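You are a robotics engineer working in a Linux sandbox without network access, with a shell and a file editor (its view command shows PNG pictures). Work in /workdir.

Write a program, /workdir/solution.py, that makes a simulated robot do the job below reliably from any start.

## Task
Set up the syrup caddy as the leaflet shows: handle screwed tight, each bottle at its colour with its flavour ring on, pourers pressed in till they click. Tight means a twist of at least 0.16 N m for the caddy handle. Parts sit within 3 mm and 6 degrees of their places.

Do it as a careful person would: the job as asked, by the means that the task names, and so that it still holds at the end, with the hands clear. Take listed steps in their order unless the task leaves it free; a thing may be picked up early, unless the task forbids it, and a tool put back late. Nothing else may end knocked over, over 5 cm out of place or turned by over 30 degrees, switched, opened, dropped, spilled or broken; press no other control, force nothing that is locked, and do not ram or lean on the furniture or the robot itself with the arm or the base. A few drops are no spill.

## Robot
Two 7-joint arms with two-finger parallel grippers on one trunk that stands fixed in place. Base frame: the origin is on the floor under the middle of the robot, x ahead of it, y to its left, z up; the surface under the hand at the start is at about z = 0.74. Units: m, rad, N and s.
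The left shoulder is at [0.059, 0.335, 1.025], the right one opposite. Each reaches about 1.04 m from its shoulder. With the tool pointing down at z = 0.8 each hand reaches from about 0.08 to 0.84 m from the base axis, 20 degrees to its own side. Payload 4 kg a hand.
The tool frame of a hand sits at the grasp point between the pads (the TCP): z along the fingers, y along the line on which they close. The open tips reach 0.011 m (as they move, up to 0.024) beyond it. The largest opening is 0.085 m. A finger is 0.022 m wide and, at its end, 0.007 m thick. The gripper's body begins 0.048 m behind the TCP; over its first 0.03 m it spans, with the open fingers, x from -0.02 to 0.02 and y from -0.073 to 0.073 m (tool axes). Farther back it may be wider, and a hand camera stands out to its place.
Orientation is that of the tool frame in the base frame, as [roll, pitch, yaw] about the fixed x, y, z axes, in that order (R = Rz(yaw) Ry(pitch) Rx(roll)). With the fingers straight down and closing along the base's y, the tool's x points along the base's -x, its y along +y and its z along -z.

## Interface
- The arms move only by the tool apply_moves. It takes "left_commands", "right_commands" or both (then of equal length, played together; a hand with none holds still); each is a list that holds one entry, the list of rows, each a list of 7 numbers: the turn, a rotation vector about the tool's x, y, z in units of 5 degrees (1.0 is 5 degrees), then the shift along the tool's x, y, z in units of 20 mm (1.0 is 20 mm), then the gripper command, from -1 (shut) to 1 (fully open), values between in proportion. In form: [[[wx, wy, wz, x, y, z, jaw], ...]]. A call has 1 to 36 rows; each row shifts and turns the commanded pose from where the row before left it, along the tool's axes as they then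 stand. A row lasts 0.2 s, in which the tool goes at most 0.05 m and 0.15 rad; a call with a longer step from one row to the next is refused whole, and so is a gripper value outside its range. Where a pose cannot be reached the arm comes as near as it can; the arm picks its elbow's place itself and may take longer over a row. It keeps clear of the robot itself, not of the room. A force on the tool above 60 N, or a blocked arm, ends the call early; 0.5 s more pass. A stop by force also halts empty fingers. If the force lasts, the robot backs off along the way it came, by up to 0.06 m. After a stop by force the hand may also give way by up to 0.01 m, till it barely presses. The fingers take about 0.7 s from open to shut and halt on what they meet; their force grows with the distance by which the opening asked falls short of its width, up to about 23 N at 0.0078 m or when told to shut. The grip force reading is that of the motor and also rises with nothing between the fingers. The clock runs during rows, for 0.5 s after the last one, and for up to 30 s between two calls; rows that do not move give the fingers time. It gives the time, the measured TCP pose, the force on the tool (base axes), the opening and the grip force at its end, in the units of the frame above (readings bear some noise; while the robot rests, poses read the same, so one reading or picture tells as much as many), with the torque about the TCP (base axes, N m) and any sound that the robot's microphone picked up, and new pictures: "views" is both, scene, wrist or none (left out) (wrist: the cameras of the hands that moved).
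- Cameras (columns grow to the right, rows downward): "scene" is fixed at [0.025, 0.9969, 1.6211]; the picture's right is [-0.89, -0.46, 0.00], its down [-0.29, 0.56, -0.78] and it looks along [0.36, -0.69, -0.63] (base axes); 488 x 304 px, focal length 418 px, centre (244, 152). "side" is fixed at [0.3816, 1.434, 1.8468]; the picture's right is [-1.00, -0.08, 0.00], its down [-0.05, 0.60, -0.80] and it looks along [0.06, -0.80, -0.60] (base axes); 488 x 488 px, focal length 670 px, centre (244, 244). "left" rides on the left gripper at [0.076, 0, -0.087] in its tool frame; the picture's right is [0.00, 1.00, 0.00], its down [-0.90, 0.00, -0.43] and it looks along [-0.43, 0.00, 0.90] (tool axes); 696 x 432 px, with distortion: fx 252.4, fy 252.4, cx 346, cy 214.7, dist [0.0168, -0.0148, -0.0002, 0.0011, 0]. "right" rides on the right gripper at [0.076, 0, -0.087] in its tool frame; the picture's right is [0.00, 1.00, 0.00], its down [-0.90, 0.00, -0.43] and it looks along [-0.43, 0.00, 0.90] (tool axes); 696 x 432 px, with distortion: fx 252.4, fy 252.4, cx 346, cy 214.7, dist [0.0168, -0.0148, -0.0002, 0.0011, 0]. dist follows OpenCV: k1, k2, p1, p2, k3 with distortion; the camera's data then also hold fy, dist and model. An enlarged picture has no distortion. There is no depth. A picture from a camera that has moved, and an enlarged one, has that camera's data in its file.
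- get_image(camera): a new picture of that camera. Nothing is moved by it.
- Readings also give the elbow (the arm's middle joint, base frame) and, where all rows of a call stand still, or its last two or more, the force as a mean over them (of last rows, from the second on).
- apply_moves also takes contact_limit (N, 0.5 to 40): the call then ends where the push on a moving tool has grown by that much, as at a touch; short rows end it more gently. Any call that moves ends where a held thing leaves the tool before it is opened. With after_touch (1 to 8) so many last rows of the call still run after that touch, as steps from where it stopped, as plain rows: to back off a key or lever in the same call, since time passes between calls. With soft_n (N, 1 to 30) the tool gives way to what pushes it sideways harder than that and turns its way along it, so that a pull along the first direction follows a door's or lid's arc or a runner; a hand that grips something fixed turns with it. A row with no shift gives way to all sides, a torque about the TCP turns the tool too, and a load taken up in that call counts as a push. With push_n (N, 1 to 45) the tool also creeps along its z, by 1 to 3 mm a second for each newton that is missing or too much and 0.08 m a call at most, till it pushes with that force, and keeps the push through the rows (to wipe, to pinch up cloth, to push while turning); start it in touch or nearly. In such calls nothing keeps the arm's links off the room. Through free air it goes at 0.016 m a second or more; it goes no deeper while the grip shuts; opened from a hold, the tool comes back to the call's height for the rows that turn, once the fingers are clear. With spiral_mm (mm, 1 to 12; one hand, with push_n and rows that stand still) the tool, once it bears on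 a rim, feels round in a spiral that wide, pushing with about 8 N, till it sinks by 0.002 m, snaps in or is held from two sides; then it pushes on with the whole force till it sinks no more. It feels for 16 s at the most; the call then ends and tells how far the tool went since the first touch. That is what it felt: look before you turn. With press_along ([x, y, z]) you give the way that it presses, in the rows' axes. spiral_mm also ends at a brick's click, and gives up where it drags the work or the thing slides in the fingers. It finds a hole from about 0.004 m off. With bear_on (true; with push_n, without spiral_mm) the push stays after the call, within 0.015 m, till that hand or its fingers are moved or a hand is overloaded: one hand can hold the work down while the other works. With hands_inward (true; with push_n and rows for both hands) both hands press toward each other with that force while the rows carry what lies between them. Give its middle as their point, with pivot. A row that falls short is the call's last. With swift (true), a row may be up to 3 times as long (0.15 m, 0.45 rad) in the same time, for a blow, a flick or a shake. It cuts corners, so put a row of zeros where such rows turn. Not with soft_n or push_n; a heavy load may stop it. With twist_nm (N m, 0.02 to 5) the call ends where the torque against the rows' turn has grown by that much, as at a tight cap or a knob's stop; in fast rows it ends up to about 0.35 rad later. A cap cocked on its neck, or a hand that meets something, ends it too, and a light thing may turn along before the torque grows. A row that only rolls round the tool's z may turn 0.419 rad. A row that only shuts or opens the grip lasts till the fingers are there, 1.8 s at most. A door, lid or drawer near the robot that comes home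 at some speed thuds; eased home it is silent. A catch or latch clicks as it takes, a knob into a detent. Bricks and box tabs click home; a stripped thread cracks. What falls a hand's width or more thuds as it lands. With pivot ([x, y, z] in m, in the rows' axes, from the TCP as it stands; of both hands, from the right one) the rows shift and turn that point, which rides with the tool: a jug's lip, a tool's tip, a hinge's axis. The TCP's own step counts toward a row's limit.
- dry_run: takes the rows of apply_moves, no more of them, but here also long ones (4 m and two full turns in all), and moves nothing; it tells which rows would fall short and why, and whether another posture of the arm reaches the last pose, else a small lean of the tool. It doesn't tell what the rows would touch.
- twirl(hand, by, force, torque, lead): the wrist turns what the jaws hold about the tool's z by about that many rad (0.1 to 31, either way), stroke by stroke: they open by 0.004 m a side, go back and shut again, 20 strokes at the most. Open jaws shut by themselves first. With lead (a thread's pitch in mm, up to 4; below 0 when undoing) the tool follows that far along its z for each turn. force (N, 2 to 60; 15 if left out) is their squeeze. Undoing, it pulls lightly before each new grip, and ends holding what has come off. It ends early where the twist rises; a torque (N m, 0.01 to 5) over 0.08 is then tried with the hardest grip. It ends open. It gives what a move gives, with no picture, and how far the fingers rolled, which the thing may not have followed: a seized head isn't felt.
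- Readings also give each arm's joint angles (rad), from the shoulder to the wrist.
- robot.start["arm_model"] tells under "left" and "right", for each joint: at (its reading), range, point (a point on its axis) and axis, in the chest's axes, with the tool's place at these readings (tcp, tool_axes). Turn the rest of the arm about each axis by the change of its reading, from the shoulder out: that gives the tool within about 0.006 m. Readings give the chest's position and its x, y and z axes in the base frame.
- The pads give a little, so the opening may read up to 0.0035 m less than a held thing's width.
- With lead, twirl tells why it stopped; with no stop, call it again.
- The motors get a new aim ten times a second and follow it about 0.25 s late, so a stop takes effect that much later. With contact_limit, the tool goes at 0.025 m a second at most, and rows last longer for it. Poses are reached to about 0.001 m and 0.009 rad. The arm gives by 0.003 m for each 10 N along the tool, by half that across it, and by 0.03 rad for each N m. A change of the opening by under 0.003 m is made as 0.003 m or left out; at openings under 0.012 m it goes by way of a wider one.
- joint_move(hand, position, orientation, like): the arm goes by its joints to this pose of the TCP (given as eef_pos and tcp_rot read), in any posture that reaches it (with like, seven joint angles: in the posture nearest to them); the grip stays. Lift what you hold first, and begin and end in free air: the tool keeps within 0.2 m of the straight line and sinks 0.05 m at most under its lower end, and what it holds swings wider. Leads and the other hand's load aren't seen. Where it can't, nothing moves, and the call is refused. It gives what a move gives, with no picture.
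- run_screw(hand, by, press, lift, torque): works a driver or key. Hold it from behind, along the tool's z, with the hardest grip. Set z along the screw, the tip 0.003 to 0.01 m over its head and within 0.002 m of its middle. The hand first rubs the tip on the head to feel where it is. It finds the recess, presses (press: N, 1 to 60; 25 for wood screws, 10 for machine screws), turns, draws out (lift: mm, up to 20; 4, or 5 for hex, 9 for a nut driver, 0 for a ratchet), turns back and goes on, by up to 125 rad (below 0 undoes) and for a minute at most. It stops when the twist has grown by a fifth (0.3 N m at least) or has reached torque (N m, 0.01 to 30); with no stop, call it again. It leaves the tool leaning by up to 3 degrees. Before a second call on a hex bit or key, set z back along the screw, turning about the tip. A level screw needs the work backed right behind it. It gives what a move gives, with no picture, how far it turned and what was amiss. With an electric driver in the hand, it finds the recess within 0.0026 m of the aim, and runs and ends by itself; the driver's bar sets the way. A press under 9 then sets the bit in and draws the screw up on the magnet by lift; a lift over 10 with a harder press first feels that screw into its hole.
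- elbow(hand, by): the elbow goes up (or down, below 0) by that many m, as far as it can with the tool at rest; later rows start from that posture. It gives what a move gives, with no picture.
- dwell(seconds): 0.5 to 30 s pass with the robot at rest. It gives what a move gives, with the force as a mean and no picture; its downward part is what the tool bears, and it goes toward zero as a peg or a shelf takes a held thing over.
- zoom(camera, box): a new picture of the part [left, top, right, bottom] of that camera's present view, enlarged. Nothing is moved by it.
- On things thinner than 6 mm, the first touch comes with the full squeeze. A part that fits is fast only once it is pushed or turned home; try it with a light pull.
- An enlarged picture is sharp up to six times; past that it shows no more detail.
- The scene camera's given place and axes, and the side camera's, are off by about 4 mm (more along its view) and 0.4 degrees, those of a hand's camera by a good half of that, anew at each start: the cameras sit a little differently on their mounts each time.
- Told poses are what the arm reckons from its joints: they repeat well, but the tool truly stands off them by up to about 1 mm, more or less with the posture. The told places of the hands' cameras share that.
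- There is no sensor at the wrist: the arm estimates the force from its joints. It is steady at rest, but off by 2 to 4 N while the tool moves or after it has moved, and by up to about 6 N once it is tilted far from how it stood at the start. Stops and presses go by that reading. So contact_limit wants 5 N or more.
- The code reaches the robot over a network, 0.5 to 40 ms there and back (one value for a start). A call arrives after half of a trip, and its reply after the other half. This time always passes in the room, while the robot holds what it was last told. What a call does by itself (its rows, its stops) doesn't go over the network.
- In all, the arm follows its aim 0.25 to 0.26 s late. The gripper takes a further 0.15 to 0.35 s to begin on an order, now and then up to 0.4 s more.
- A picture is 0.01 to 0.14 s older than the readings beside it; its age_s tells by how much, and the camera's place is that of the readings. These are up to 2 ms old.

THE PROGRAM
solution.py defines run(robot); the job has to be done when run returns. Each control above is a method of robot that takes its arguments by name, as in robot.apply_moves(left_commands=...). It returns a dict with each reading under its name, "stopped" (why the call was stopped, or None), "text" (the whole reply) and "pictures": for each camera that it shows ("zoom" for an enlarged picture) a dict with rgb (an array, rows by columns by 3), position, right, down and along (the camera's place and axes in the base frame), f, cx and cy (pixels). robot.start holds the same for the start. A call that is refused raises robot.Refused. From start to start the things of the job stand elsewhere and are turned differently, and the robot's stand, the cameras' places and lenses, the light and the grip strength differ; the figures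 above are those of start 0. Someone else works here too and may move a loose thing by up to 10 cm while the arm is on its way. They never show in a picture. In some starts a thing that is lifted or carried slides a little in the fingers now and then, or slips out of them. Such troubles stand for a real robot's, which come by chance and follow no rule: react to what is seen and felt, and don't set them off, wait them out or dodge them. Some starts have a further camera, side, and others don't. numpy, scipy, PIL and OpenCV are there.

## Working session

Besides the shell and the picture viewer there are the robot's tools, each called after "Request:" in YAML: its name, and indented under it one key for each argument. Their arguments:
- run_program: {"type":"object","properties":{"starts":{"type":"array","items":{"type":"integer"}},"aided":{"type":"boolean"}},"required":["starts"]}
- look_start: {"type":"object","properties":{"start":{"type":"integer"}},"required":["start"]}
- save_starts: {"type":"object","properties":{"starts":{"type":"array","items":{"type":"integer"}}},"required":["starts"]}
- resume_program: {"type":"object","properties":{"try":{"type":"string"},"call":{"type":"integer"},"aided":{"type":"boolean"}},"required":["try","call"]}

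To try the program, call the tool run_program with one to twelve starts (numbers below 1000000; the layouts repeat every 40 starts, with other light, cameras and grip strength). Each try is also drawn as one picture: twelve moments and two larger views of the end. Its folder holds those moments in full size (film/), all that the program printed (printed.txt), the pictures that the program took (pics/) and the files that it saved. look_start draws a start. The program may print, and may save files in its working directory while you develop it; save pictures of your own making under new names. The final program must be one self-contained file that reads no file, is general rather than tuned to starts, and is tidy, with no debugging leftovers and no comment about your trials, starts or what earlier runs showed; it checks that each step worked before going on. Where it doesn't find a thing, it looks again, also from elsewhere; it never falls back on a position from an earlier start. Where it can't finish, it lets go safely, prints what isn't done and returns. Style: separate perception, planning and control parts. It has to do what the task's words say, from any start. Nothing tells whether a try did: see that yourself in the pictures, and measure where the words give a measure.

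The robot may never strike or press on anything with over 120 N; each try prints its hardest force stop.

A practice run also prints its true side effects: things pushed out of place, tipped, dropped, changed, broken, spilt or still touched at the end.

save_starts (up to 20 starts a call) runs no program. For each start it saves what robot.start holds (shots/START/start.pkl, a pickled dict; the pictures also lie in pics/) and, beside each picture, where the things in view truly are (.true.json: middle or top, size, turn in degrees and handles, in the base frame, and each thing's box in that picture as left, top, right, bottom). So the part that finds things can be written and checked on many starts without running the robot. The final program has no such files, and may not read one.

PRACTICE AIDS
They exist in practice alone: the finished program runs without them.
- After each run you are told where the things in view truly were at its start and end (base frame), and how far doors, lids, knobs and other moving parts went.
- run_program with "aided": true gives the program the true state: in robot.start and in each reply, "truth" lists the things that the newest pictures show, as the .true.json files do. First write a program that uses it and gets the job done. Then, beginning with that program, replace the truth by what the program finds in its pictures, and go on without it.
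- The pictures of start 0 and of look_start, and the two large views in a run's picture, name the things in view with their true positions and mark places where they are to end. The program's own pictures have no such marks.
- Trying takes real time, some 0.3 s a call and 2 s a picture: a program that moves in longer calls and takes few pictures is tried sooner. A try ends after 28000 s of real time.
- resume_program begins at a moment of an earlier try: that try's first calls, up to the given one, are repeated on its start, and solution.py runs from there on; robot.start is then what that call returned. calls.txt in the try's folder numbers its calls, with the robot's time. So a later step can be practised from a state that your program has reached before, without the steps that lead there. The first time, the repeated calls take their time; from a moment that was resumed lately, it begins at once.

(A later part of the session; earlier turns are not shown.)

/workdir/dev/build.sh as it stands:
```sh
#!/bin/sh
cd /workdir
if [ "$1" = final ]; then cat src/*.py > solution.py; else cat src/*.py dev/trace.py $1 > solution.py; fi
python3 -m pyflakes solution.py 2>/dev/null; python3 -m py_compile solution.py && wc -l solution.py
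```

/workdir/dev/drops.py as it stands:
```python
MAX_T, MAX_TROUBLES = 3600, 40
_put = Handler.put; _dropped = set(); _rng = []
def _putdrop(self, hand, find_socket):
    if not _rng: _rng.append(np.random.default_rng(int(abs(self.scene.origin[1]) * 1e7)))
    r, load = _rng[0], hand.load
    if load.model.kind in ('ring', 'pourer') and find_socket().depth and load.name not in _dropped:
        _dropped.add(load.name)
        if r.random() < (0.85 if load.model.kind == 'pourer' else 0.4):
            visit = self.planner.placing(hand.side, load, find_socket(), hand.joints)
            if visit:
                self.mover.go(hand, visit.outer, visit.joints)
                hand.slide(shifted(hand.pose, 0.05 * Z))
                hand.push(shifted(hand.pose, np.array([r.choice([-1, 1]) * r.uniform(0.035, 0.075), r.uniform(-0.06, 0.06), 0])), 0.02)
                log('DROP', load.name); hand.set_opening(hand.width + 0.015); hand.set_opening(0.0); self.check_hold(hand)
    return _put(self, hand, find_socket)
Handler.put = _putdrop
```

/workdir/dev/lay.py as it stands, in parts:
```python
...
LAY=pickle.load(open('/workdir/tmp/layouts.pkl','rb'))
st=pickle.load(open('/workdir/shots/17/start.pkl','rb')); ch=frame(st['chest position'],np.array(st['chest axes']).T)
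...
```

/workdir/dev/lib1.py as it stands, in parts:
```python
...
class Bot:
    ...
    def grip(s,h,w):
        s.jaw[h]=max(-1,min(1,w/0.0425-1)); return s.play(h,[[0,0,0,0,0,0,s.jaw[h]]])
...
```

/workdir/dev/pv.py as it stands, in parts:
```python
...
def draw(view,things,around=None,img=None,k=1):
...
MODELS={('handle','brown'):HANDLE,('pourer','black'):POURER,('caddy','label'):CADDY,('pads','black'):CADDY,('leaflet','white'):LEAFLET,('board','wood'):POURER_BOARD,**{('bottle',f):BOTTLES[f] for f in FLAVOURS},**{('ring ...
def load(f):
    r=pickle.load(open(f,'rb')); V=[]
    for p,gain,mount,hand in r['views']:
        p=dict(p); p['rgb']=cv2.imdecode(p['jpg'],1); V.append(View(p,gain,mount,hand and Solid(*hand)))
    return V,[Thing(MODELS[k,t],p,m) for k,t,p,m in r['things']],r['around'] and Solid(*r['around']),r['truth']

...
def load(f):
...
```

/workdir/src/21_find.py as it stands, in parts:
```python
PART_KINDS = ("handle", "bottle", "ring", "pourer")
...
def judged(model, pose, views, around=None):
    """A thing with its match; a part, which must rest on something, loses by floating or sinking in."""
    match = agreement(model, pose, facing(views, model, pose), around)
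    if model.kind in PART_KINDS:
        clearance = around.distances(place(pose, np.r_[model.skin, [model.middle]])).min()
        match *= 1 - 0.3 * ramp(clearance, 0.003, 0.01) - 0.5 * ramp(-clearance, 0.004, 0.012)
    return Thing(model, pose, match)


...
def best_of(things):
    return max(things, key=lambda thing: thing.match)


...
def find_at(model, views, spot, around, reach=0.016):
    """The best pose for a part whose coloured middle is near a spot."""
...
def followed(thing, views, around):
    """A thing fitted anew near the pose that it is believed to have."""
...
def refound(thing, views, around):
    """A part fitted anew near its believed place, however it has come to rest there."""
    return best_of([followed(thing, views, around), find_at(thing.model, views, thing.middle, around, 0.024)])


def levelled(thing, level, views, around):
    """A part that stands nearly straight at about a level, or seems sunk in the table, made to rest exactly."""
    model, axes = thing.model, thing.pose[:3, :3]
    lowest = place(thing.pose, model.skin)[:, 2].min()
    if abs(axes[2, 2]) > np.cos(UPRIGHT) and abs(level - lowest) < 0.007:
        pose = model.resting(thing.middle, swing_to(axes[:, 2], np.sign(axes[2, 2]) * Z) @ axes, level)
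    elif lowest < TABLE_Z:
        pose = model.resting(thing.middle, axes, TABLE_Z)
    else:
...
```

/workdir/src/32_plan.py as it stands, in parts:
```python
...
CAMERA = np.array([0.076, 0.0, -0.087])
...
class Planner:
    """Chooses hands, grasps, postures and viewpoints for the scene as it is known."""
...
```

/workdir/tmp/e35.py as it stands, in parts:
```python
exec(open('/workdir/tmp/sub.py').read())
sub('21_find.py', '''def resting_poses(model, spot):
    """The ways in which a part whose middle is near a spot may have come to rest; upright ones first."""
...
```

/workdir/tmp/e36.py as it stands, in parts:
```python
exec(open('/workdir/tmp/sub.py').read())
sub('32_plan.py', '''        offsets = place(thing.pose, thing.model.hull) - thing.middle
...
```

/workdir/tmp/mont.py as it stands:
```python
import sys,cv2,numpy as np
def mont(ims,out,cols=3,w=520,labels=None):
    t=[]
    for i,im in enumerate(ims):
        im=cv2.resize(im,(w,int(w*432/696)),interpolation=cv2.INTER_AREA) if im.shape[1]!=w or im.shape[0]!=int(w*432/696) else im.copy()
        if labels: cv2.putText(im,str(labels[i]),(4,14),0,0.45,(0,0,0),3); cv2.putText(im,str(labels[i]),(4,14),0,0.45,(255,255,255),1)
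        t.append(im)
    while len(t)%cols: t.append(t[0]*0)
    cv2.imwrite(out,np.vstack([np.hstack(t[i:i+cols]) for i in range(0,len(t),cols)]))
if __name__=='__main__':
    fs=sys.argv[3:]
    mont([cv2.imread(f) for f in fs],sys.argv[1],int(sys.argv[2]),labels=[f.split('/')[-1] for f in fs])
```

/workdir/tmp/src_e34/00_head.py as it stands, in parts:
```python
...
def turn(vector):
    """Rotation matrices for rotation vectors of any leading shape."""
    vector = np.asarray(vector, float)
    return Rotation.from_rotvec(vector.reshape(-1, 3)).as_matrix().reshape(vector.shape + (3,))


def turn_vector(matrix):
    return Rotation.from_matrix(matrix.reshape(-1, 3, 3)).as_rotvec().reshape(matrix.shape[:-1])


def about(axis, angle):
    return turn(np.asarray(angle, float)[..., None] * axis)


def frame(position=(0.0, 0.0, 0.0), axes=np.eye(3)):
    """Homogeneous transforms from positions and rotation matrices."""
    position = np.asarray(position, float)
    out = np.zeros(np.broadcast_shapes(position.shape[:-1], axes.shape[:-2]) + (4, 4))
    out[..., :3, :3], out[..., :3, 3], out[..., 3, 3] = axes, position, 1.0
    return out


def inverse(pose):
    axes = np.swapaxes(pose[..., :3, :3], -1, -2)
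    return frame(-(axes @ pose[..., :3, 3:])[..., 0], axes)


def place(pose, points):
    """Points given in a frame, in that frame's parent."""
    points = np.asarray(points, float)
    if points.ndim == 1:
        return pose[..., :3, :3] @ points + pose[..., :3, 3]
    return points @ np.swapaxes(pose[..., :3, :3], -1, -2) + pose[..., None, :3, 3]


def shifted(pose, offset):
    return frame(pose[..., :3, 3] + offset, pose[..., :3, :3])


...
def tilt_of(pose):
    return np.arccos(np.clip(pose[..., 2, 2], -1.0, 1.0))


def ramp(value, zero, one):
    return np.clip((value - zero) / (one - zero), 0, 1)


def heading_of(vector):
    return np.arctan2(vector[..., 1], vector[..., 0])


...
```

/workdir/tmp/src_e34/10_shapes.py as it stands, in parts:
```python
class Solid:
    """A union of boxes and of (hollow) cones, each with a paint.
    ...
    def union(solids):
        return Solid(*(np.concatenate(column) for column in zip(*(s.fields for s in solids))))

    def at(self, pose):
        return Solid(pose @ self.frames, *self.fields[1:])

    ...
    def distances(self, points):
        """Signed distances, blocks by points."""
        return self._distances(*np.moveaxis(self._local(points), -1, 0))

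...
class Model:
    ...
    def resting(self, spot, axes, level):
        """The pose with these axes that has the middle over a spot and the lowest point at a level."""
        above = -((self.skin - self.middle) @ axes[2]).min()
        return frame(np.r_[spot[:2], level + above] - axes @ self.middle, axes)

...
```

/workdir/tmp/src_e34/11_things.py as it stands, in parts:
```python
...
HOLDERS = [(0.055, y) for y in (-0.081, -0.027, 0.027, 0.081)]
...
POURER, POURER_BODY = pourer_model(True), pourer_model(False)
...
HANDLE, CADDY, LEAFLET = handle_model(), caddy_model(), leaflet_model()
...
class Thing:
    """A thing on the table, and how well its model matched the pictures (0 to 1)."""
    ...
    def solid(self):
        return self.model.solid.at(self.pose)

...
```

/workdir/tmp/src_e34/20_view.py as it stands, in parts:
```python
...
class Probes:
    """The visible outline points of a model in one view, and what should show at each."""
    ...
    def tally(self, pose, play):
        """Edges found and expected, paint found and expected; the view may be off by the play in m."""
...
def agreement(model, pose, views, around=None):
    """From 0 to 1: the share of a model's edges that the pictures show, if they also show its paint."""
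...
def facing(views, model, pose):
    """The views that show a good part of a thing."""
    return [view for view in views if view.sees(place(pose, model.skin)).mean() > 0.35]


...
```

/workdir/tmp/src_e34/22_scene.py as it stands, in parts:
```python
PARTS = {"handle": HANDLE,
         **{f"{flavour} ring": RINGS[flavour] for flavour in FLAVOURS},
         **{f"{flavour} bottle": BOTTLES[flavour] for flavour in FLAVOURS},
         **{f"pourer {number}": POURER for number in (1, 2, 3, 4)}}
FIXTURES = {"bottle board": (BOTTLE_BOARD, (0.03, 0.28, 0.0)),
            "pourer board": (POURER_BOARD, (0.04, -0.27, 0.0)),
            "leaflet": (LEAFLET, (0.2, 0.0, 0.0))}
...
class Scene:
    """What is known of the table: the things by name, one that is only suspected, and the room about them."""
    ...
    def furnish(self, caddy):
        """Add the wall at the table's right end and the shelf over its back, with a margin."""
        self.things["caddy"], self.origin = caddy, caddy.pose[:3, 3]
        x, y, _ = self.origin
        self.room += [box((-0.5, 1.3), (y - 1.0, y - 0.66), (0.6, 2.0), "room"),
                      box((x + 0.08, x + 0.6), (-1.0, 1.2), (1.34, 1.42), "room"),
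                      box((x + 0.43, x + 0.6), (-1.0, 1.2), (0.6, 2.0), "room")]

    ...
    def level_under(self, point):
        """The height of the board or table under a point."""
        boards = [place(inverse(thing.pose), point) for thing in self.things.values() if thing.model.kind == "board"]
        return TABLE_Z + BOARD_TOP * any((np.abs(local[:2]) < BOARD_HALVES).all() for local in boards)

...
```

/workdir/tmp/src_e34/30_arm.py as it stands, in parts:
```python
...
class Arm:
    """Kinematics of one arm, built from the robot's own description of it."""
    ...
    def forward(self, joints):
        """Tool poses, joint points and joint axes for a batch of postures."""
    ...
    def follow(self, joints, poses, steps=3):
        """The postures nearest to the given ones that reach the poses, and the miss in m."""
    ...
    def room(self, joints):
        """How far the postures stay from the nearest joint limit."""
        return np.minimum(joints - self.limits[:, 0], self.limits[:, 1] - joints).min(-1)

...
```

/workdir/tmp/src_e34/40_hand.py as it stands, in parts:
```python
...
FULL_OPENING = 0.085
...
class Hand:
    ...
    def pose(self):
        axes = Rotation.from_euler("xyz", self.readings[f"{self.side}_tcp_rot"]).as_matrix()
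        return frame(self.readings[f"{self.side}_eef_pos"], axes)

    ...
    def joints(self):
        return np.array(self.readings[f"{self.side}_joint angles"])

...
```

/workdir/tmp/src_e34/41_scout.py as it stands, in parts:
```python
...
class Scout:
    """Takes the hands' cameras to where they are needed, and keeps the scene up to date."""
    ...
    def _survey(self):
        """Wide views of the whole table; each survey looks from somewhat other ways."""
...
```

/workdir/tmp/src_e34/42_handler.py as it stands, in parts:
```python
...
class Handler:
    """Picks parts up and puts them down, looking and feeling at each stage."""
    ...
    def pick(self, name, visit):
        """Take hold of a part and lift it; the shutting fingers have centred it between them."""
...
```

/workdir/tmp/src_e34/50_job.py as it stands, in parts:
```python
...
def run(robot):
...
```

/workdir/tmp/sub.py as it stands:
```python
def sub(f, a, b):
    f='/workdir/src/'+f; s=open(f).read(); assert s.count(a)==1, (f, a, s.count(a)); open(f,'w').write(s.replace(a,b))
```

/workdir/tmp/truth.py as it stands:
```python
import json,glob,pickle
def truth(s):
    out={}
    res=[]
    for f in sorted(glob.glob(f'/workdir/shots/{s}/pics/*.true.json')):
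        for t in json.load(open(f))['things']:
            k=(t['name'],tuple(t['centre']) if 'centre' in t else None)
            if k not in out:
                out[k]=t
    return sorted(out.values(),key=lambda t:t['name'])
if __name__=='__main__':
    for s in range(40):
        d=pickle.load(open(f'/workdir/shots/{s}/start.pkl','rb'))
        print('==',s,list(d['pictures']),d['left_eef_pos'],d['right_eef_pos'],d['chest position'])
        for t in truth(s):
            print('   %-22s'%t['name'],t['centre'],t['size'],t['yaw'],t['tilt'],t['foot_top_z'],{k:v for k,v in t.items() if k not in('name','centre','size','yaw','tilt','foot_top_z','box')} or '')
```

```bash
cd /workdir; sed -n 128,150p runs/033_start154/log.txt | cut -c1-240; sed -n 201,230p runs/033_start154/log.txt | cut -c1-240; ls runs/033_start154/fits | sed -n 20,60p | tr '\n' ' '
```

```text
 467.1 #144    . apply l {'contact_limit': 7} [0.5873 0.112  0.9086] F [0.3, 1.0, -1.2] Tz 0.14 w 0.0248 44.0 
 471.7 #145    . apply l {'contact_limit': 7} [0.5872 0.1119 0.8771] F [0.2, -1.1, -1.7] Tz 0.02 w 0.0248 43.0 stopped in row 21 (left hand): touch
 471.7 #145    = _lower -1.3 mm 
 474.1 #148   = followed bottle/lem m0.81 [0.5877 0.111  0.8191] t0 h-0 ERR[0.7 1.  1.1] t0 y-2 d[ 0.5 -0.7 -0. ] 
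 474.1 #148   = _shows_seated True 
 474.1 #148  > _advance =================== bottle grape
 474.9 #149   = route 2 legs 
 491.0 #154   = _close_look grape bottle bottle/gra m0.81 [0.6806 0.2399 0.7621] t90 h-86 ERR[-0.4 -1.1  0.1] t90 y-86 
 491.0 #154   = transfer NONE 
 491.0 #154   = transfer left h0.056 at [0.681 0.236 0.773] lean 30 cam-0.5 out [0.012 0.    0.073] -> TABLE [0.44  0.092 0.74 ] (1.3s)
 491.0 #154   > pick grape bottle
 503.4 #157    = followed bottle/gra m0.04 [0.6825 0.2426 0.7621] t90 h-85 ERR[-5.5 60.6  0.1] t90 y95 d[ 1.6  2.6 -0. ] 
 503.4 #157    !! TROUBLE in pick the grape bottle is no longer where it was
 503.4 #157  > make_safe 
 505.8 #158   . apply l {'contact_limit': 9} [0.6926 0.2356 0.8857] F [1.1, 0.3, -1.2] Tz -0.08 w 0.056 0.0 
 505.8 #158   > set_down 
 505.8 #158   > set_down 
 505.8 #158  > _advance =================== bottle grape
 521.1 #162   = refound bottle/gra m0.22 [0.6834 0.2169 0.7614] t90 h-84 ERR[-4.6 34.9 -0.6] t90 y95 
 524.0 #164   = refound bottle/gra m0.50 [0.6848 0.2147 0.7608] t91 h93 ERR[-3.2 32.7 -1.2] t90 y95 
 524.0 #164   = _close_look grape bottle bottle/gra m0.50 [0.6842 0.215  0.7621] t91 h94 ERR[-3.8 33.   0.1] t90 y95 (1.3s)
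 524.0 #164   = transfer NONE 
 524.0 #164   = transfer left h0.056 at [0.684 0.219 0.773] lean 31 cam+0.5 out [0.    0.    0.056] -> TABLE [0.35  0.092 0.74 ] 
 585.6 #202     . apply l {'contact_limit': 7} [0.3262 0.0575 0.7808] F [0.3, 0.3, -2.0] Tz -0.13 w 0.044 42.2 
 586.4 #203     . apply l {'contact_limit': 7} [0.3275 0.0582 0.7801] F [0.1, 0.5, -1.6] Tz -0.16 w 0.044 42.7 
 587.1 #204     . apply l {'contact_limit': 7} [0.3263 0.0574 0.7804] F [0.7, 0.9, -1.6] Tz -0.18 w 0.044 42.7 
 589.0 #205     . apply l {'contact_limit': 7} [0.3263 0.058  0.7721] F [-0.3, 0.9, -2.1] Tz -0.24 w 0.044 43.1 stopped in row 7 (left hand): touch
 589.0 #205     = _lower -2.0 mm 
 592.1 #208   > set_down 
 592.1 #208  > _advance =================== bottle grape
 607.1 #212   = _close_look grape bottle bottle/gra m0.85 [0.361  0.0636 0.7621] t91 h-0 ERR[ 0.  -0.4  0.1] t90 y180 
 607.1 #212   = transfer NONE 
 607.1 #212   = transfer left h0.056 at [0.368 0.064 0.771] lean 46 cam+0.7 out [0.    0.    0.048] -> TABLE [0.44  0.212 0.74 ] 
 607.1 #212   > pick grape bottle
 611.8 #215    = followed bottle/gra m0.88 [0.3619 0.0643 0.7621] t90 h-0 ERR[0.9 0.3 0.1] t90 y180 d[ 0.9  0.7 -0.1] 
 615.1 #217    . apply l {'contact_limit': 7} [0.3674 0.0637 0.7702] F [0.8, -0.2, 2.3] Tz 0.22 w 0.056 0.1 
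 615.9 #218    . apply l {'contact_limit': 7} [0.3689 0.0643 0.7715] F [1.0, -0.7, 1.5] Tz 0.09 w 0.056 0.1 
 619.0 #221    = fit_held bottle/gra m0.83 [0.3615 0.064  0.8085] t91 h-0 ERR[ 1.5  0.  -0.5] t90 y-38 d[-0.3 -0.2  0.2] 0.1deg 
 619.0 #221   > put 
 619.0 #221    = placing left h0.056 at [0.437 0.202 0.805] lean 45 cam-0.7 out [0.    0.    0.022] 
 619.0 #221    = route 2 legs 
 626.9 #224    = fit_held bottle/gra m0.82 [0.4398 0.2115 0.82  ] t0 h80 ERR[-0.2  0.5  1. ] t1 y166 d[-0.3 -0.1 -0.1] 0.1deg 
 628.2 #225    . apply l {'contact_limit': 9} [0.4379 0.2022 0.8188] F [-0.4, -0.9, -3.0] Tz -0.07 w 0.044 43.1 
 628.2 #226    = fit_held bottle/gra m0.82 [0.4404 0.2118 0.8119] t0 h80 ERR[ 0.4 -0.2  0.9] t0 y166 d[ 0.3  0.1 -0. ] 0.1deg 
 629.5 #227    . apply l {'contact_limit': 7} [0.4379 0.202  0.8108] F [-0.4, -0.1, -1.1] Tz -0.01 w 0.044 43.6 
 631.0 #228    . apply l {'contact_limit': 7} [0.4373 0.2017 0.8062] F [-0.1, -0.5, 1.2] Tz -0.02 w 0.044 43.5 stopped in row 5 (left hand): touch
 631.0 #228    = _lower 1.4 mm 
 633.0 #230  > _advance =================== bottle grape
 649.4 #235   = _close_look grape bottle bottle/gra m0.83 [0.4395 0.211  0.7982] t0 h79 ERR[-0.5 -1.   0.2] t0 y166 
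 649.4 #235   = transfer left h0.104 at [0.44  0.211 0.857] lean 0 cam-0.0 out [0.    0.    0.045] -> caddy [0.588 0.248 0.761] 
 649.4 #235   > pick grape bottle
 662.4 #238    . apply l {'contact_limit': 9} [0.4395 0.2114 0.8937] F [0.0, -0.4, 0.8] Tz 0.1 w 0.0372 0.0 
 662.4 #239    = followed bottle/gra m0.81 [0.4405 0.2128 0.7981] t0 h79 ERR[0.5 0.8 0.1] t0 y166 d[ 1.   1.7 -0. ] 
103_followed.pkl 108_held.pkl 111_held.pkl 112_followed.pkl 114_held.pkl 115_followed.pkl 120_followed.pkl 125_refound.pkl 129_followed.pkl 135_held.pkl 139_held.pkl 140_followed.pkl 142_held.pkl 143_followed.pkl 148_followed.pkl 154_refound.pkl 157_followed.pkl 162_refound.pkl 164_refound.pkl 168_followed.pkl 173_held.pkl 176_held.pkl 182_held.pkl 187_held.pkl 193_held.pkl 199_held.pkl 201_held.pkl 212_refound.pkl 215_followed.pkl 221_held.pkl 224_held.pkl 226_held.pkl 235_refound.pkl 239_followed.pkl 244_held.pkl 247_held.pkl 248_followed.pkl 250_held.pkl 251_followed.pkl 257_followed.pkl 262_refound.pkl 
```

```bash
cd /workdir; cat > tmp/e37.py <<'EOF'
exec(open('/workdir/tmp/sub.py').read())
sub('21_find.py', '''    """A part fitted anew near its believed place, however it has come to rest there."""
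    return best_of([followed(thing, views, around), find_at(thing.model, views, thing.middle, around, 0.024)])
''', '''    """A part fitted anew near its believed place, however it has come to rest there.

    Where the best fit lies toward the edge of the search, the search moves on to it.
    """
    best, spot = followed(thing, views, around), thing.middle
    for _ in range(3):
        best = best_of([best, find_at(thing.model, views, spot, around, 0.024)])
        if np.linalg.norm(best.middle - spot) < 0.012:
            break
        spot = best.middle
    return best
''')
EOF
cp src/21_find.py tmp/21_before37.py; python3 tmp/e37.py
cat > tmp/t72.py <<'EOF'
exec(open('/workdir/dev/pv.py').read())
for n in (162,164):
    V,T,A,tr=load(f'/workdir/runs/033_start154/fits/{n}_refound.pkl')
    t=time.time(); r=refound(T[0],V,A)
    print(n,'prior',T[0].middle,'old',T[1].match.round(2),T[1].middle,'new',round(r.match,2),place(r.pose,0.058*Z),np.degrees(tilt_of(r.pose)).round(),np.degrees(heading_of(r.pose[:3,2])).round(),round(time.time()-t,1))
print([ (t['centre'],t['tilt']) for t in tr if t['name']=='grape syrup bottle'])
cv2.imwrite('/workdir/tmp/v.png',np.vstack([cv2.resize(draw(v,[(r.model,r.pose)],A),(560,348)) for v in V]))
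EOF
export OMP_NUM_THREADS=1 OPENBLAS_NUM_THREADS=1; python3 tmp/t72.py
```

```text
162 prior [0.6798 0.2508 0.762 ] old 0.22 [0.6823 0.2278 0.7614] new 0.85 [0.6875 0.1806 0.762 ] 90.0 -85.0 1.5
164 prior [0.6823 0.2278 0.7614] old 0.5 [0.6853 0.2038 0.7609] new 0.82 [0.6863 0.1806 0.7615] 90.0 -85.0 2.1
[([0.688, 0.182, 0.762], 90)]
```

```bash
cd /workdir; cat > tmp/t73.py <<'EOF'
exec(open('/workdir/dev/pv.py').read())
import random
fs=sorted(sum([glob.glob(f'/workdir/runs/{r}_*/fits/*refound.pkl') for r in ('027','029','030','033','032')],[])); random.seed(1); random.shuffle(fs)
t0=time.time(); n=0; cnt={}
for f in fs:
    if time.time()-t0>540: break
    th=pickle.load(open(f,'rb'))['things']; m0=MODELS[th[0][0],th[0][1]]
    if np.linalg.norm(place(th[0][2],m0.middle)-place(th[1][2],m0.middle))<0.012: continue
    V,T,A,tr=load(f); m=POURER_BODY if T[0].model is POURER else T[0].model
    n+=1; a=T[1]; b=refound(Thing(m,T[0].pose),V,A)
    name={'handle':'caddy handle','bottle':m.tone+' syrup bottle','ring':m.tone+' flavour ring','pourer':'pourer'}[m.kind]
    H={'handle':0.08,'bottle':0.058,'ring':0.0075,'pourer':0.036}[m.kind]
    e=[min([np.linalg.norm(place(r.pose,H*Z)-t['centre']) for t in tr if t['name']==name] or [9])*1e3 for r in (a,b)]
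    cl=tuple('no' if r.match<0.42 else 'ok' if x<7 else 'BAD' for r,x in zip((a,b),e)); cnt[cl]=cnt.get(cl,0)+1
    if 'BAD' in cl or cl==('ok','no'):
        print(f[14:],m.kind,'old %.2f t%.0f e%.0f new %.2f t%.0f e%.0f'%(a.match,np.degrees(tilt_of(a.pose)),e[0],b.match,np.degrees(tilt_of(b.pose)),e[1]),flush=True)
print(n,cnt)
EOF
export OMP_NUM_THREADS=1 OPENBLAS_NUM_THREADS=1; python3 tmp/t73.py
```

```text
032_start60/fits/264_refound.pkl ring old 0.17 t28 e144 new 0.51 t90 e187
032_start54/fits/330_refound.pkl ring old 0.19 t23 e110 new 0.51 t90 e90
032_start65/fits/160_refound.pkl bottle old 0.52 t87 e33 new 0.84 t90 e3
032_start54/fits/339_refound.pkl ring old 0.29 t176 e10 new 0.52 t100 e7
033_start154/fits/164_refound.pkl bottle old 0.50 t91 e33 new 0.82 t90 e2
116 {('no', 'no'): 57, ('ok', 'ok'): 25, ('no', 'ok'): 29, ('no', 'BAD'): 3, ('BAD', 'ok'): 2}
```

```bash
cd /workdir; cat > tmp/t74.py <<'EOF'
exec(open('/workdir/dev/pv.py').read())
rows=[]
for f in ('032_start60/fits/264_refound.pkl','032_start54/fits/330_refound.pkl'):
    V,T,A,tr=load('/workdir/runs/'+f); r=refound(T[0],V,A)
    print(f,T[0].model.tone,T[0].middle,r.middle,r.match,'clear',A.distances(place(r.pose,np.r_[r.model.skin,[r.model.middle]])).min(), agreement(r.model,r.pose,facing(V,r.model,r.pose),A),[len(Probes(r.model,r.pose,v,A).points) for v in V],[Probes(r.model,r.pose,v,A).tally(r.pose,0.001) if len(Probes(r.model,r.pose,v,A).points) else 0 for v in V])
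    rows.append(np.hstack([cv2.resize(draw(v,[(r.model,r.pose)],A),(560,348)) for v in V[:2]]))
cv2.imwrite('/workdir/tmp/v.png',np.vstack(rows))
EOF
export OMP_NUM_THREADS=1 OPENBLAS_NUM_THREADS=1; python3 tmp/t74.py
```

```text
032_start60/fits/264_refound.pkl mint [0.6171 0.0538 0.7475] [0.6597 0.028  0.7799] 0.5095694612912667 clear -0.010613973816849405 0.8686435794624561 [86, 0] [(np.float64(51.64505834899719), np.float64(55.45483230412729), np.float32(60.65454), np.int64(86)), 0]
032_start54/fits/330_refound.pkl mint [0.4946 0.0409 0.7603] [0.5593 0.0289 0.7787] 0.5133616887722481 clear -0.010291847057199472 0.8460710362466255 [89, 0] [(np.float64(50.330369183660096), np.float64(55.487167185083784), np.float32(63.986362), np.int64(88)), 0]
```

View /workdir/tmp/v.png

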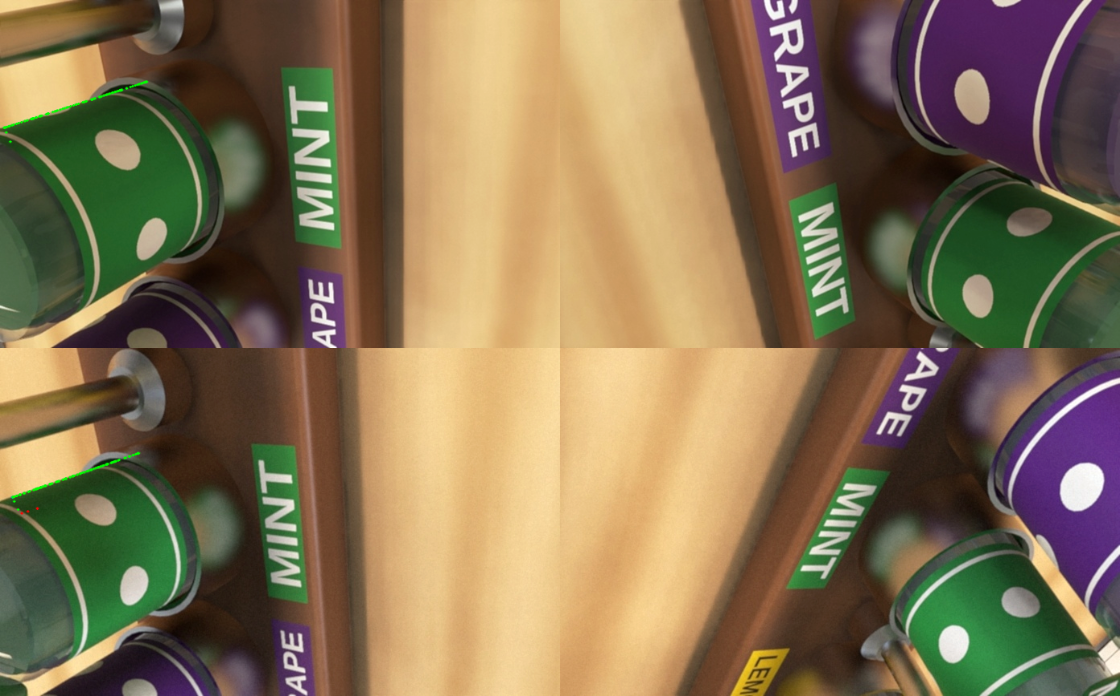

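```bash
cd /workdir; cat > tmp/t75.py <<'EOF'
exec(open('/workdir/dev/pv.py').read())
fs=sorted(sum([glob.glob(f'/workdir/runs/{r}_*/fits/*{k}.pkl') for r in ('030','033','032') for k in ('refound','followed')],[]))
out=[]
for f in fs:
    r=pickle.load(open(f,'rb')); k,t,p,match=r['things'][1]; m=MODELS[k,t]
    if m.kind not in PART_KINDS or match<0.3: continue
    name={'handle':'caddy handle','bottle':m.tone+' syrup bottle','ring':m.tone+' flavour ring','pourer':'pourer'}[m.kind]
    H={'handle':0.08,'bottle':0.058,'ring':0.0075,'pourer':0.036}[m.kind]
    e=min([np.linalg.norm(place(p,H*Z)-t['centre']) for t in r['truth'] if t['name']==name] or [9])*1e3
    if m is POURER: m=POURER_BODY
    c=Solid(*r['around']).distances(place(p,np.r_[m.skin,[m.middle]])).min()*1e3
    out.append((c,e,match,m.kind,f[14:]))
out.sort()
print(len(out),np.percentile([o[0] for o in out if o[1]<8],[0,0.5,1,5,25,50]))
for o in out[:25]: print('%.1f e%.0f m%.2f %s %s'%o)
EOF
export OMP_NUM_THREADS=1 OPENBLAS_NUM_THREADS=1; python3 tmp/t75.py
```

```text
2173 [-5.9259 -4.0341 -3.1984 -1.8501 -0.716   0.1046]
-9.2 e22 m0.30 pourer 032_start60/fits/836_refound.pkl
-9.2 e19 m0.31 pourer 032_start60/fits/958_refound.pkl
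-9.2 e120 m0.32 pourer 032_start60/fits/830_refound.pkl
-8.8 e13 m0.36 pourer 032_start45/fits/645_refound.pkl
-7.5 e11 m0.38 pourer 032_start57/fits/458_refound.pkl
-7.5 e11 m0.32 pourer 032_start45/fits/657_refound.pkl
-7.2 e11 m0.41 pourer 032_start45/fits/655_refound.pkl
-6.6 e11 m0.35 pourer 032_start45/fits/647_refound.pkl
-6.1 e25 m0.33 pourer 032_start60/fits/564_refound.pkl
-5.9 e7 m0.49 pourer 032_start57/fits/460_refound.pkl
-5.5 e8 m0.53 pourer 032_start57/fits/465_followed.pkl
-5.5 e10 m0.45 pourer 032_start54/fits/890_refound.pkl
-5.5 e129 m0.34 pourer 030_start52/fits/093_refound.pkl
-5.5 e130 m0.31 pourer 030_start52/fits/032_refound.pkl
-5.5 e100 m0.31 pourer 030_start52/fits/052_refound.pkl
-5.3 e102 m0.31 pourer 030_start52/fits/054_refound.pkl
-5.3 e10 m0.47 pourer 032_start63/fits/533_refound.pkl
-5.3 e131 m0.30 pourer 030_start52/fits/048_refound.pkl
-5.2 e131 m0.36 pourer 030_start52/fits/046_refound.pkl
-5.2 e4 m0.57 ring 032_start47/fits/282_followed.pkl
-5.1 e131 m0.37 pourer 030_start52/fits/059_refound.pkl
-5.0 e5 m0.68 pourer 032_start54/fits/571_followed.pkl
-5.0 e1 m0.88 pourer 032_start45/fits/510_refound.pkl
-5.0 e3 m0.85 pourer 032_start45/fits/513_followed.pkl
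-4.7 e5 m0.77 pourer 032_start54/fits/794_refound.pkl
```

```bash
cd /workdir; cat > tmp/e38.py <<'EOF'
exec(open('/workdir/tmp/sub.py').read())
sub('21_find.py', "0.5 * ramp(-clearance, 0.004, 0.012)", "0.7 * ramp(-clearance, 0.004, 0.011)")
EOF
python3 tmp/e38.py; export OMP_NUM_THREADS=1 OPENBLAS_NUM_THREADS=1; sed -i 's/>540/>400/' tmp/t73.py; python3 tmp/t73.py
```

```text
032_start65/fits/160_refound.pkl bottle old 0.52 t87 e33 new 0.84 t90 e3
032_start54/fits/339_refound.pkl ring old 0.29 t176 e10 new 0.52 t100 e7
033_start154/fits/164_refound.pkl bottle old 0.50 t91 e33 new 0.82 t90 e2
116 {('no', 'no'): 59, ('ok', 'ok'): 25, ('no', 'ok'): 29, ('BAD', 'ok'): 2, ('no', 'BAD'): 1}
```

```bash
cd /workdir; cat dev/lay.py; tail -qn1 runs/033_*/log.txt; ls tmp/*.py | tr '\n' ' '; ls shots | wc -l
```

```text
exec(open('/workdir/dev/pv.py').read())
LAY=pickle.load(open('/workdir/tmp/layouts.pkl','rb'))
st=pickle.load(open('/workdir/shots/17/start.pkl','rb')); ch=frame(st['chest position'],np.array(st['chest axes']).T)
def vs(v): return 'NONE' if not v else '%s h%.3f lean %.0f cam%+.1f out %s'%(v.side[0],v.grip.height,180-np.degrees(tilt_of(v.pose)),v.pose[2,0],(v.outer[:3,3]-v.pose[:3,3]).round(2))
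def layout(s):
    d=LAY[s]; sc=Scene(); sc.furnish(Thing(CADDY,d['caddy'].copy()))
    for n,p in d.items():
        if n!='caddy': sc.things[n]=Thing(PARTS[n] if n in PARTS else FIXTURES[n][0],p.copy())
    return sc,Planner({h:Arm(st['arm_model'][h],ch) for h in SIDES},sc)
def from_log(run, filled=('mint','lemon','grape','cherry'), pourers=()):
    txt=open(f'/workdir/runs/{run}/log.txt').read(); sc=Scene(); P={}
    for n,k,p,t,h in _re.findall(r'^    ([a-z0-9 ]+) (\w+)/\w+ m[\d.]+ \[(.*?)\] t(\d+) h(-?\d+)',txt,_re.M): P.setdefault(n,(np.array(p.split(),float),float(t),float(h)))
    p,_,h=P['caddy']; sc.furnish(Thing(CADDY,frame((p[0]+0.007,p[1],0.74),about(Z,rad(h)))))
    for n in FIXTURES: sc.things[n]=Thing(FIXTURES[n][0],frame((*P[n][0][:2],0.74),about(Z,rad(P[n][2]))))
    for f in filled:
        for k in ('bottle','ring'): sc.things[f+' '+k]=Thing(PARTS[f+' '+k],sc.socket(k,f).pose)
    sc.things['handle']=Thing(HANDLE,sc.socket('handle').pose)
    for i,f in enumerate(pourers): sc.things['pourer %d'%(i+1)]=Thing(POURER,sc.socket('pourer',f).pose)
    return sc,Planner({h:Arm(st['arm_model'][h],ch) for h in SIDES},sc)
def lying(c,t,h):
    ax=about(Z,rad(h))@about(Y,rad(t)); return Thing(POURER,frame(np.array(c)-ax@[0,0,0.036],ax))
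1043.1 #466  END MB 258 cpu 86 wall 1826
1164.0 #488  END MB 259 cpu 88 wall 1907
1097.2 #465  END MB 259 cpu 86 wall 1782
1110.9 #462  END MB 258 cpu 85 wall 1868
1103.0 #465  END MB 258 cpu 87 wall 1821
1040.2 #441  END MB 258 cpu 84 wall 1737
1069.1 #469  END MB 258 cpu 86 wall 1873
1202.1 #494  END MB 259 cpu 88 wall 1959
1042.6 #451  END MB 259 cpu 84 wall 1781
 999.5 #426  END MB 259 cpu 82 wall 1709
1268.8 #536  END MB 259 cpu 95 wall 2005
1260.5 #568  END MB 259 cpu 95 wall 2030
tmp/21_before37.py tmp/col.py tmp/dims.py tmp/e30.py tmp/e31.py tmp/e32.py tmp/e33.py tmp/e34.py tmp/e35.py tmp/e36.py tmp/e37.py tmp/e38.py tmp/exp_ring.py tmp/extra.py tmp/h1.py tmp/kin.py tmp/meas.py tmp/meas2.py tmp/mont.py tmp/recm.py tmp/rect.py tmp/resp.py tmp/room.py tmp/show.py tmp/show2.py tmp/solution_020.py tmp/stat.py tmp/sub.py tmp/t1.py tmp/t10.py tmp/t11.py tmp/t12.py tmp/t13.py tmp/t14.py tmp/t15.py tmp/t16.py tmp/t17.py tmp/t18.py tmp/t19.py tmp/t2.py tmp/t20.py tmp/t21.py tmp/t22.py tmp/t23.py tmp/t24.py tmp/t25.py tmp/t26.py tmp/t3.py tmp/t30.py tmp/t31.py tmp/t32.py tmp/t33.py tmp/t34.py tmp/t35.py tmp/t36.py tmp/t37.py tmp/t38.py tmp/t39.py tmp/t4.py tmp/t40.py tmp/t41.py tmp/t42.py tmp/t43.py tmp/t44.py tmp/t45.py tmp/t46.py tmp/t47.py tmp/t48.py tmp/t49.py tmp/t5.py tmp/t50.py tmp/t51.py tmp/t52.py tmp/t53.py tmp/t54.py tmp/t6.py tmp/t60.py tmp/t61.py tmp/t62.py tmp/t63.py tmp/t64.py tmp/t65.py tmp/t66.py tmp/t7.py tmp/t70.py tmp/t71.py tmp/t72.py tmp/t73.py tmp/t74.py tmp/t75.py tmp/t8.py tmp/t9.py tmp/truth.py 40
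```

```bash
cd /workdir; cat > dev/fuzz.py <<'EOF'
"""Planning-only trial of the whole job on recombined layouts, with a kinematic stand-in for the robot."""
exec(open('/workdir/dev/lay.py').read())
import traceback
def synth(seed):
    r=np.random.default_rng(seed); keys=list(LAY); pick=lambda: LAY[keys[r.integers(len(keys))]]
    cad=pick()['caddy'].copy(); cad[:2,3]=pick()['caddy'][0,3],pick()['caddy'][1,3]
    d={'caddy':cad}; solids=[CADDY.solid.at(cad)]
    rel=lambda src,n: shifted(src[n],(cad[:3,3]-src['caddy'][:3,3])*(1,1,0))
    for n in FIXTURES:
        while True:
            src=pick(); p=rel(src,n); m=FIXTURES[n][0]
            if Solid.union(solids).distances(place(p,m.skin)).min()>0.003: break
        d[n]=p; solids.append(m.solid.at(p))
        if n=='bottle board': d['handle']=rel(src,'handle'); solids.append(HANDLE.solid.at(d['handle']))
    sc=Scene(); sc.things={n:Thing(FIXTURES[n][0],d[n]) for n in FIXTURES}
    for n in r.permutation([n for n in PARTS if n!='handle']):
        m=PARTS[n]
        for k in range(400):
            src=pick(); p=rel(src,n); board='bottle board' if m.kind=='bottle' else 'pourer board'
            hold=m is POURER and tilt_of(p)<0.1 and any(np.linalg.norm(place(src[board],(*h,0))[:2]-src[n][:2,3])<0.004 for h in HOLDERS)
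            if hold: p=d[board]@inverse(src[board])@src[n]
            else:
                spot=place(p,m.middle)+np.r_[r.normal(0,0.012,2),0]; ax=about(Z,r.uniform(-3.14,3.14))@p[:3,:3]
                p=m.resting(spot,ax,sc.level_under(spot))
            if Solid.union(solids).distances(shifted(frame(place(p,m.skin)),0.004*Z)[:,:3,3]).min()>(0.002 if not hold else -0.001): break
        else: return synth(seed+10**6)
        d[str(n)]=p; solids.append(m.solid.at(p))
    return d
NOTES=[]
class Robot:
    class Refused(Exception): pass
    start=st
class Fake(Hand):
    def __init__(s,robot,readings,side):
        s.side,s.opening,s.load,s.clicks,s.w=side,FULL_OPENING,None,0,FULL_OPENING; s.q=np.array(st[side+'_joint angles']); s.arm=Arm(st['arm_model'][side],ch); s.expect=0
    pose=property(lambda s:s.arm.forward(s.q[None])[0][0]); joints=property(lambda s:s.q); width=property(lambda s:s.w)
    def travel(s,pose,joints): s.q=s.arm.follow(joints[None],pose[None])[0][0]
    def push(s,target,step,limit=None):
        a=s.pose; spin=turn_vector(a[:3,:3].T@target[:3,:3])
        for u in np.linspace(0,1,5)[1:]:
            q,miss=s.arm.follow(s.q[None],frame(a[:3,3]+u*(target[:3,3]-a[:3,3]),a[:3,:3]@turn(spin*u))[None],5)
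            if miss[0]>0.002 or s.arm.room(q[0])<0: NOTES.append('short'); break
            s.q=q[0]
        return {'stopped':None}
    def set_opening(s,o): s.opening=o; s.w=o or s.expect
    def run_down(s,t): return {'stopped':'yes'}
    def twist(s,t): return True
    def calibrate(s): pass
    def view_of(s,p): return None
    def wide_view(s): return None
    def close_view(s,*a):
        class V: eye=place(s.pose,CAMERA)
        return V
Hand=Fake
def _stock(s,v):
    s.scene.furnish(Thing(CADDY,D['caddy'].copy())); s._survey()
    for n,p in D.items():
        if n!='caddy': s.scene.things[n]=Thing(PARTS[n] if n in PARTS else FIXTURES[n][0],p.copy(),0.9)
Scout.take_stock=_stock; Scout._check_fixtures=lambda s,v:None
refound=lambda t,v,a: Thing(t.model,t.pose,0.9); followed=refound; levelled=lambda t,*a:t; with_spout=lambda t,*a:Thing(POURER,t.pose,0.9)
Handler.glance=lambda s,h,n:Thing(s.scene.things[n].model,s.scene.things[n].pose,0.9); Handler._sight_load=lambda s,h:None; Handler._sight_caddy=lambda *a:True
def _low(s,h,seated): h.push(seated,0.002); return h.pose[2,3]-seated[2,3]
Handler._lower=_low
def _press(s,h): h.clicks+=1
Handler.press=_press
_re_=Handler._reach
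def _reach(s,n,v,o): s.hands[v.side].expect=v.grip.width; return _re_(s,n,v,o)
Handler._reach=_reach
_tr=Planner.transfer
def _t(s,n,k):
    r=_tr(s,n,k)
    if r and not r[1].depth: NOTES.append('via:'+n)
    return r
Planner.transfer=_t
_print=print
def print(*a,**k): NOTES.append(' '.join(map(str,a)))
if __name__=='__main__':
  for seed in range(int(sys.argv[1]),int(sys.argv[2])):
    D=synth(seed); NOTES.clear(); t=time.time()
    try: run(Robot)
    except Exception: NOTES.append(traceback.format_exc())
    _print(seed,'OK ' if NOTES[-1]=='The caddy is set up.' else 'FAIL',D['caddy'][:2,3].round(2),'%.0fs'%(time.time()-t),' | '.join(NOTES[:-1] if NOTES[-1]=='The caddy is set up.' else NOTES),flush=True)
EOF
export OMP_NUM_THREADS=1 OPENBLAS_NUM_THREADS=1; timeout 300 python3 dev/fuzz.py 0 5
```

```text
0 OK  [0.59 0.1 ] 13s via:mint bottle
1 OK  [0.59 0.1 ] 9s 
2 OK  [0.59 0.1 ] 11s via:lemon bottle
3 OK  [ 0.54 -0.05] 10s via:cherry bottle
4 OK  [0.59 0.  ] 10s via:mint bottle
```

```bash
cd /workdir; export OMP_NUM_THREADS=1 OPENBLAS_NUM_THREADS=1; cp -r src tmp/src_034; nohup nice -n 19 python3 dev/fuzz.py 5 400 > tmp/fuzz1.txt 2>&1 &
cd /workdir; dev/build.sh dev/drops.py
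```

```text
2502 solution.py
```

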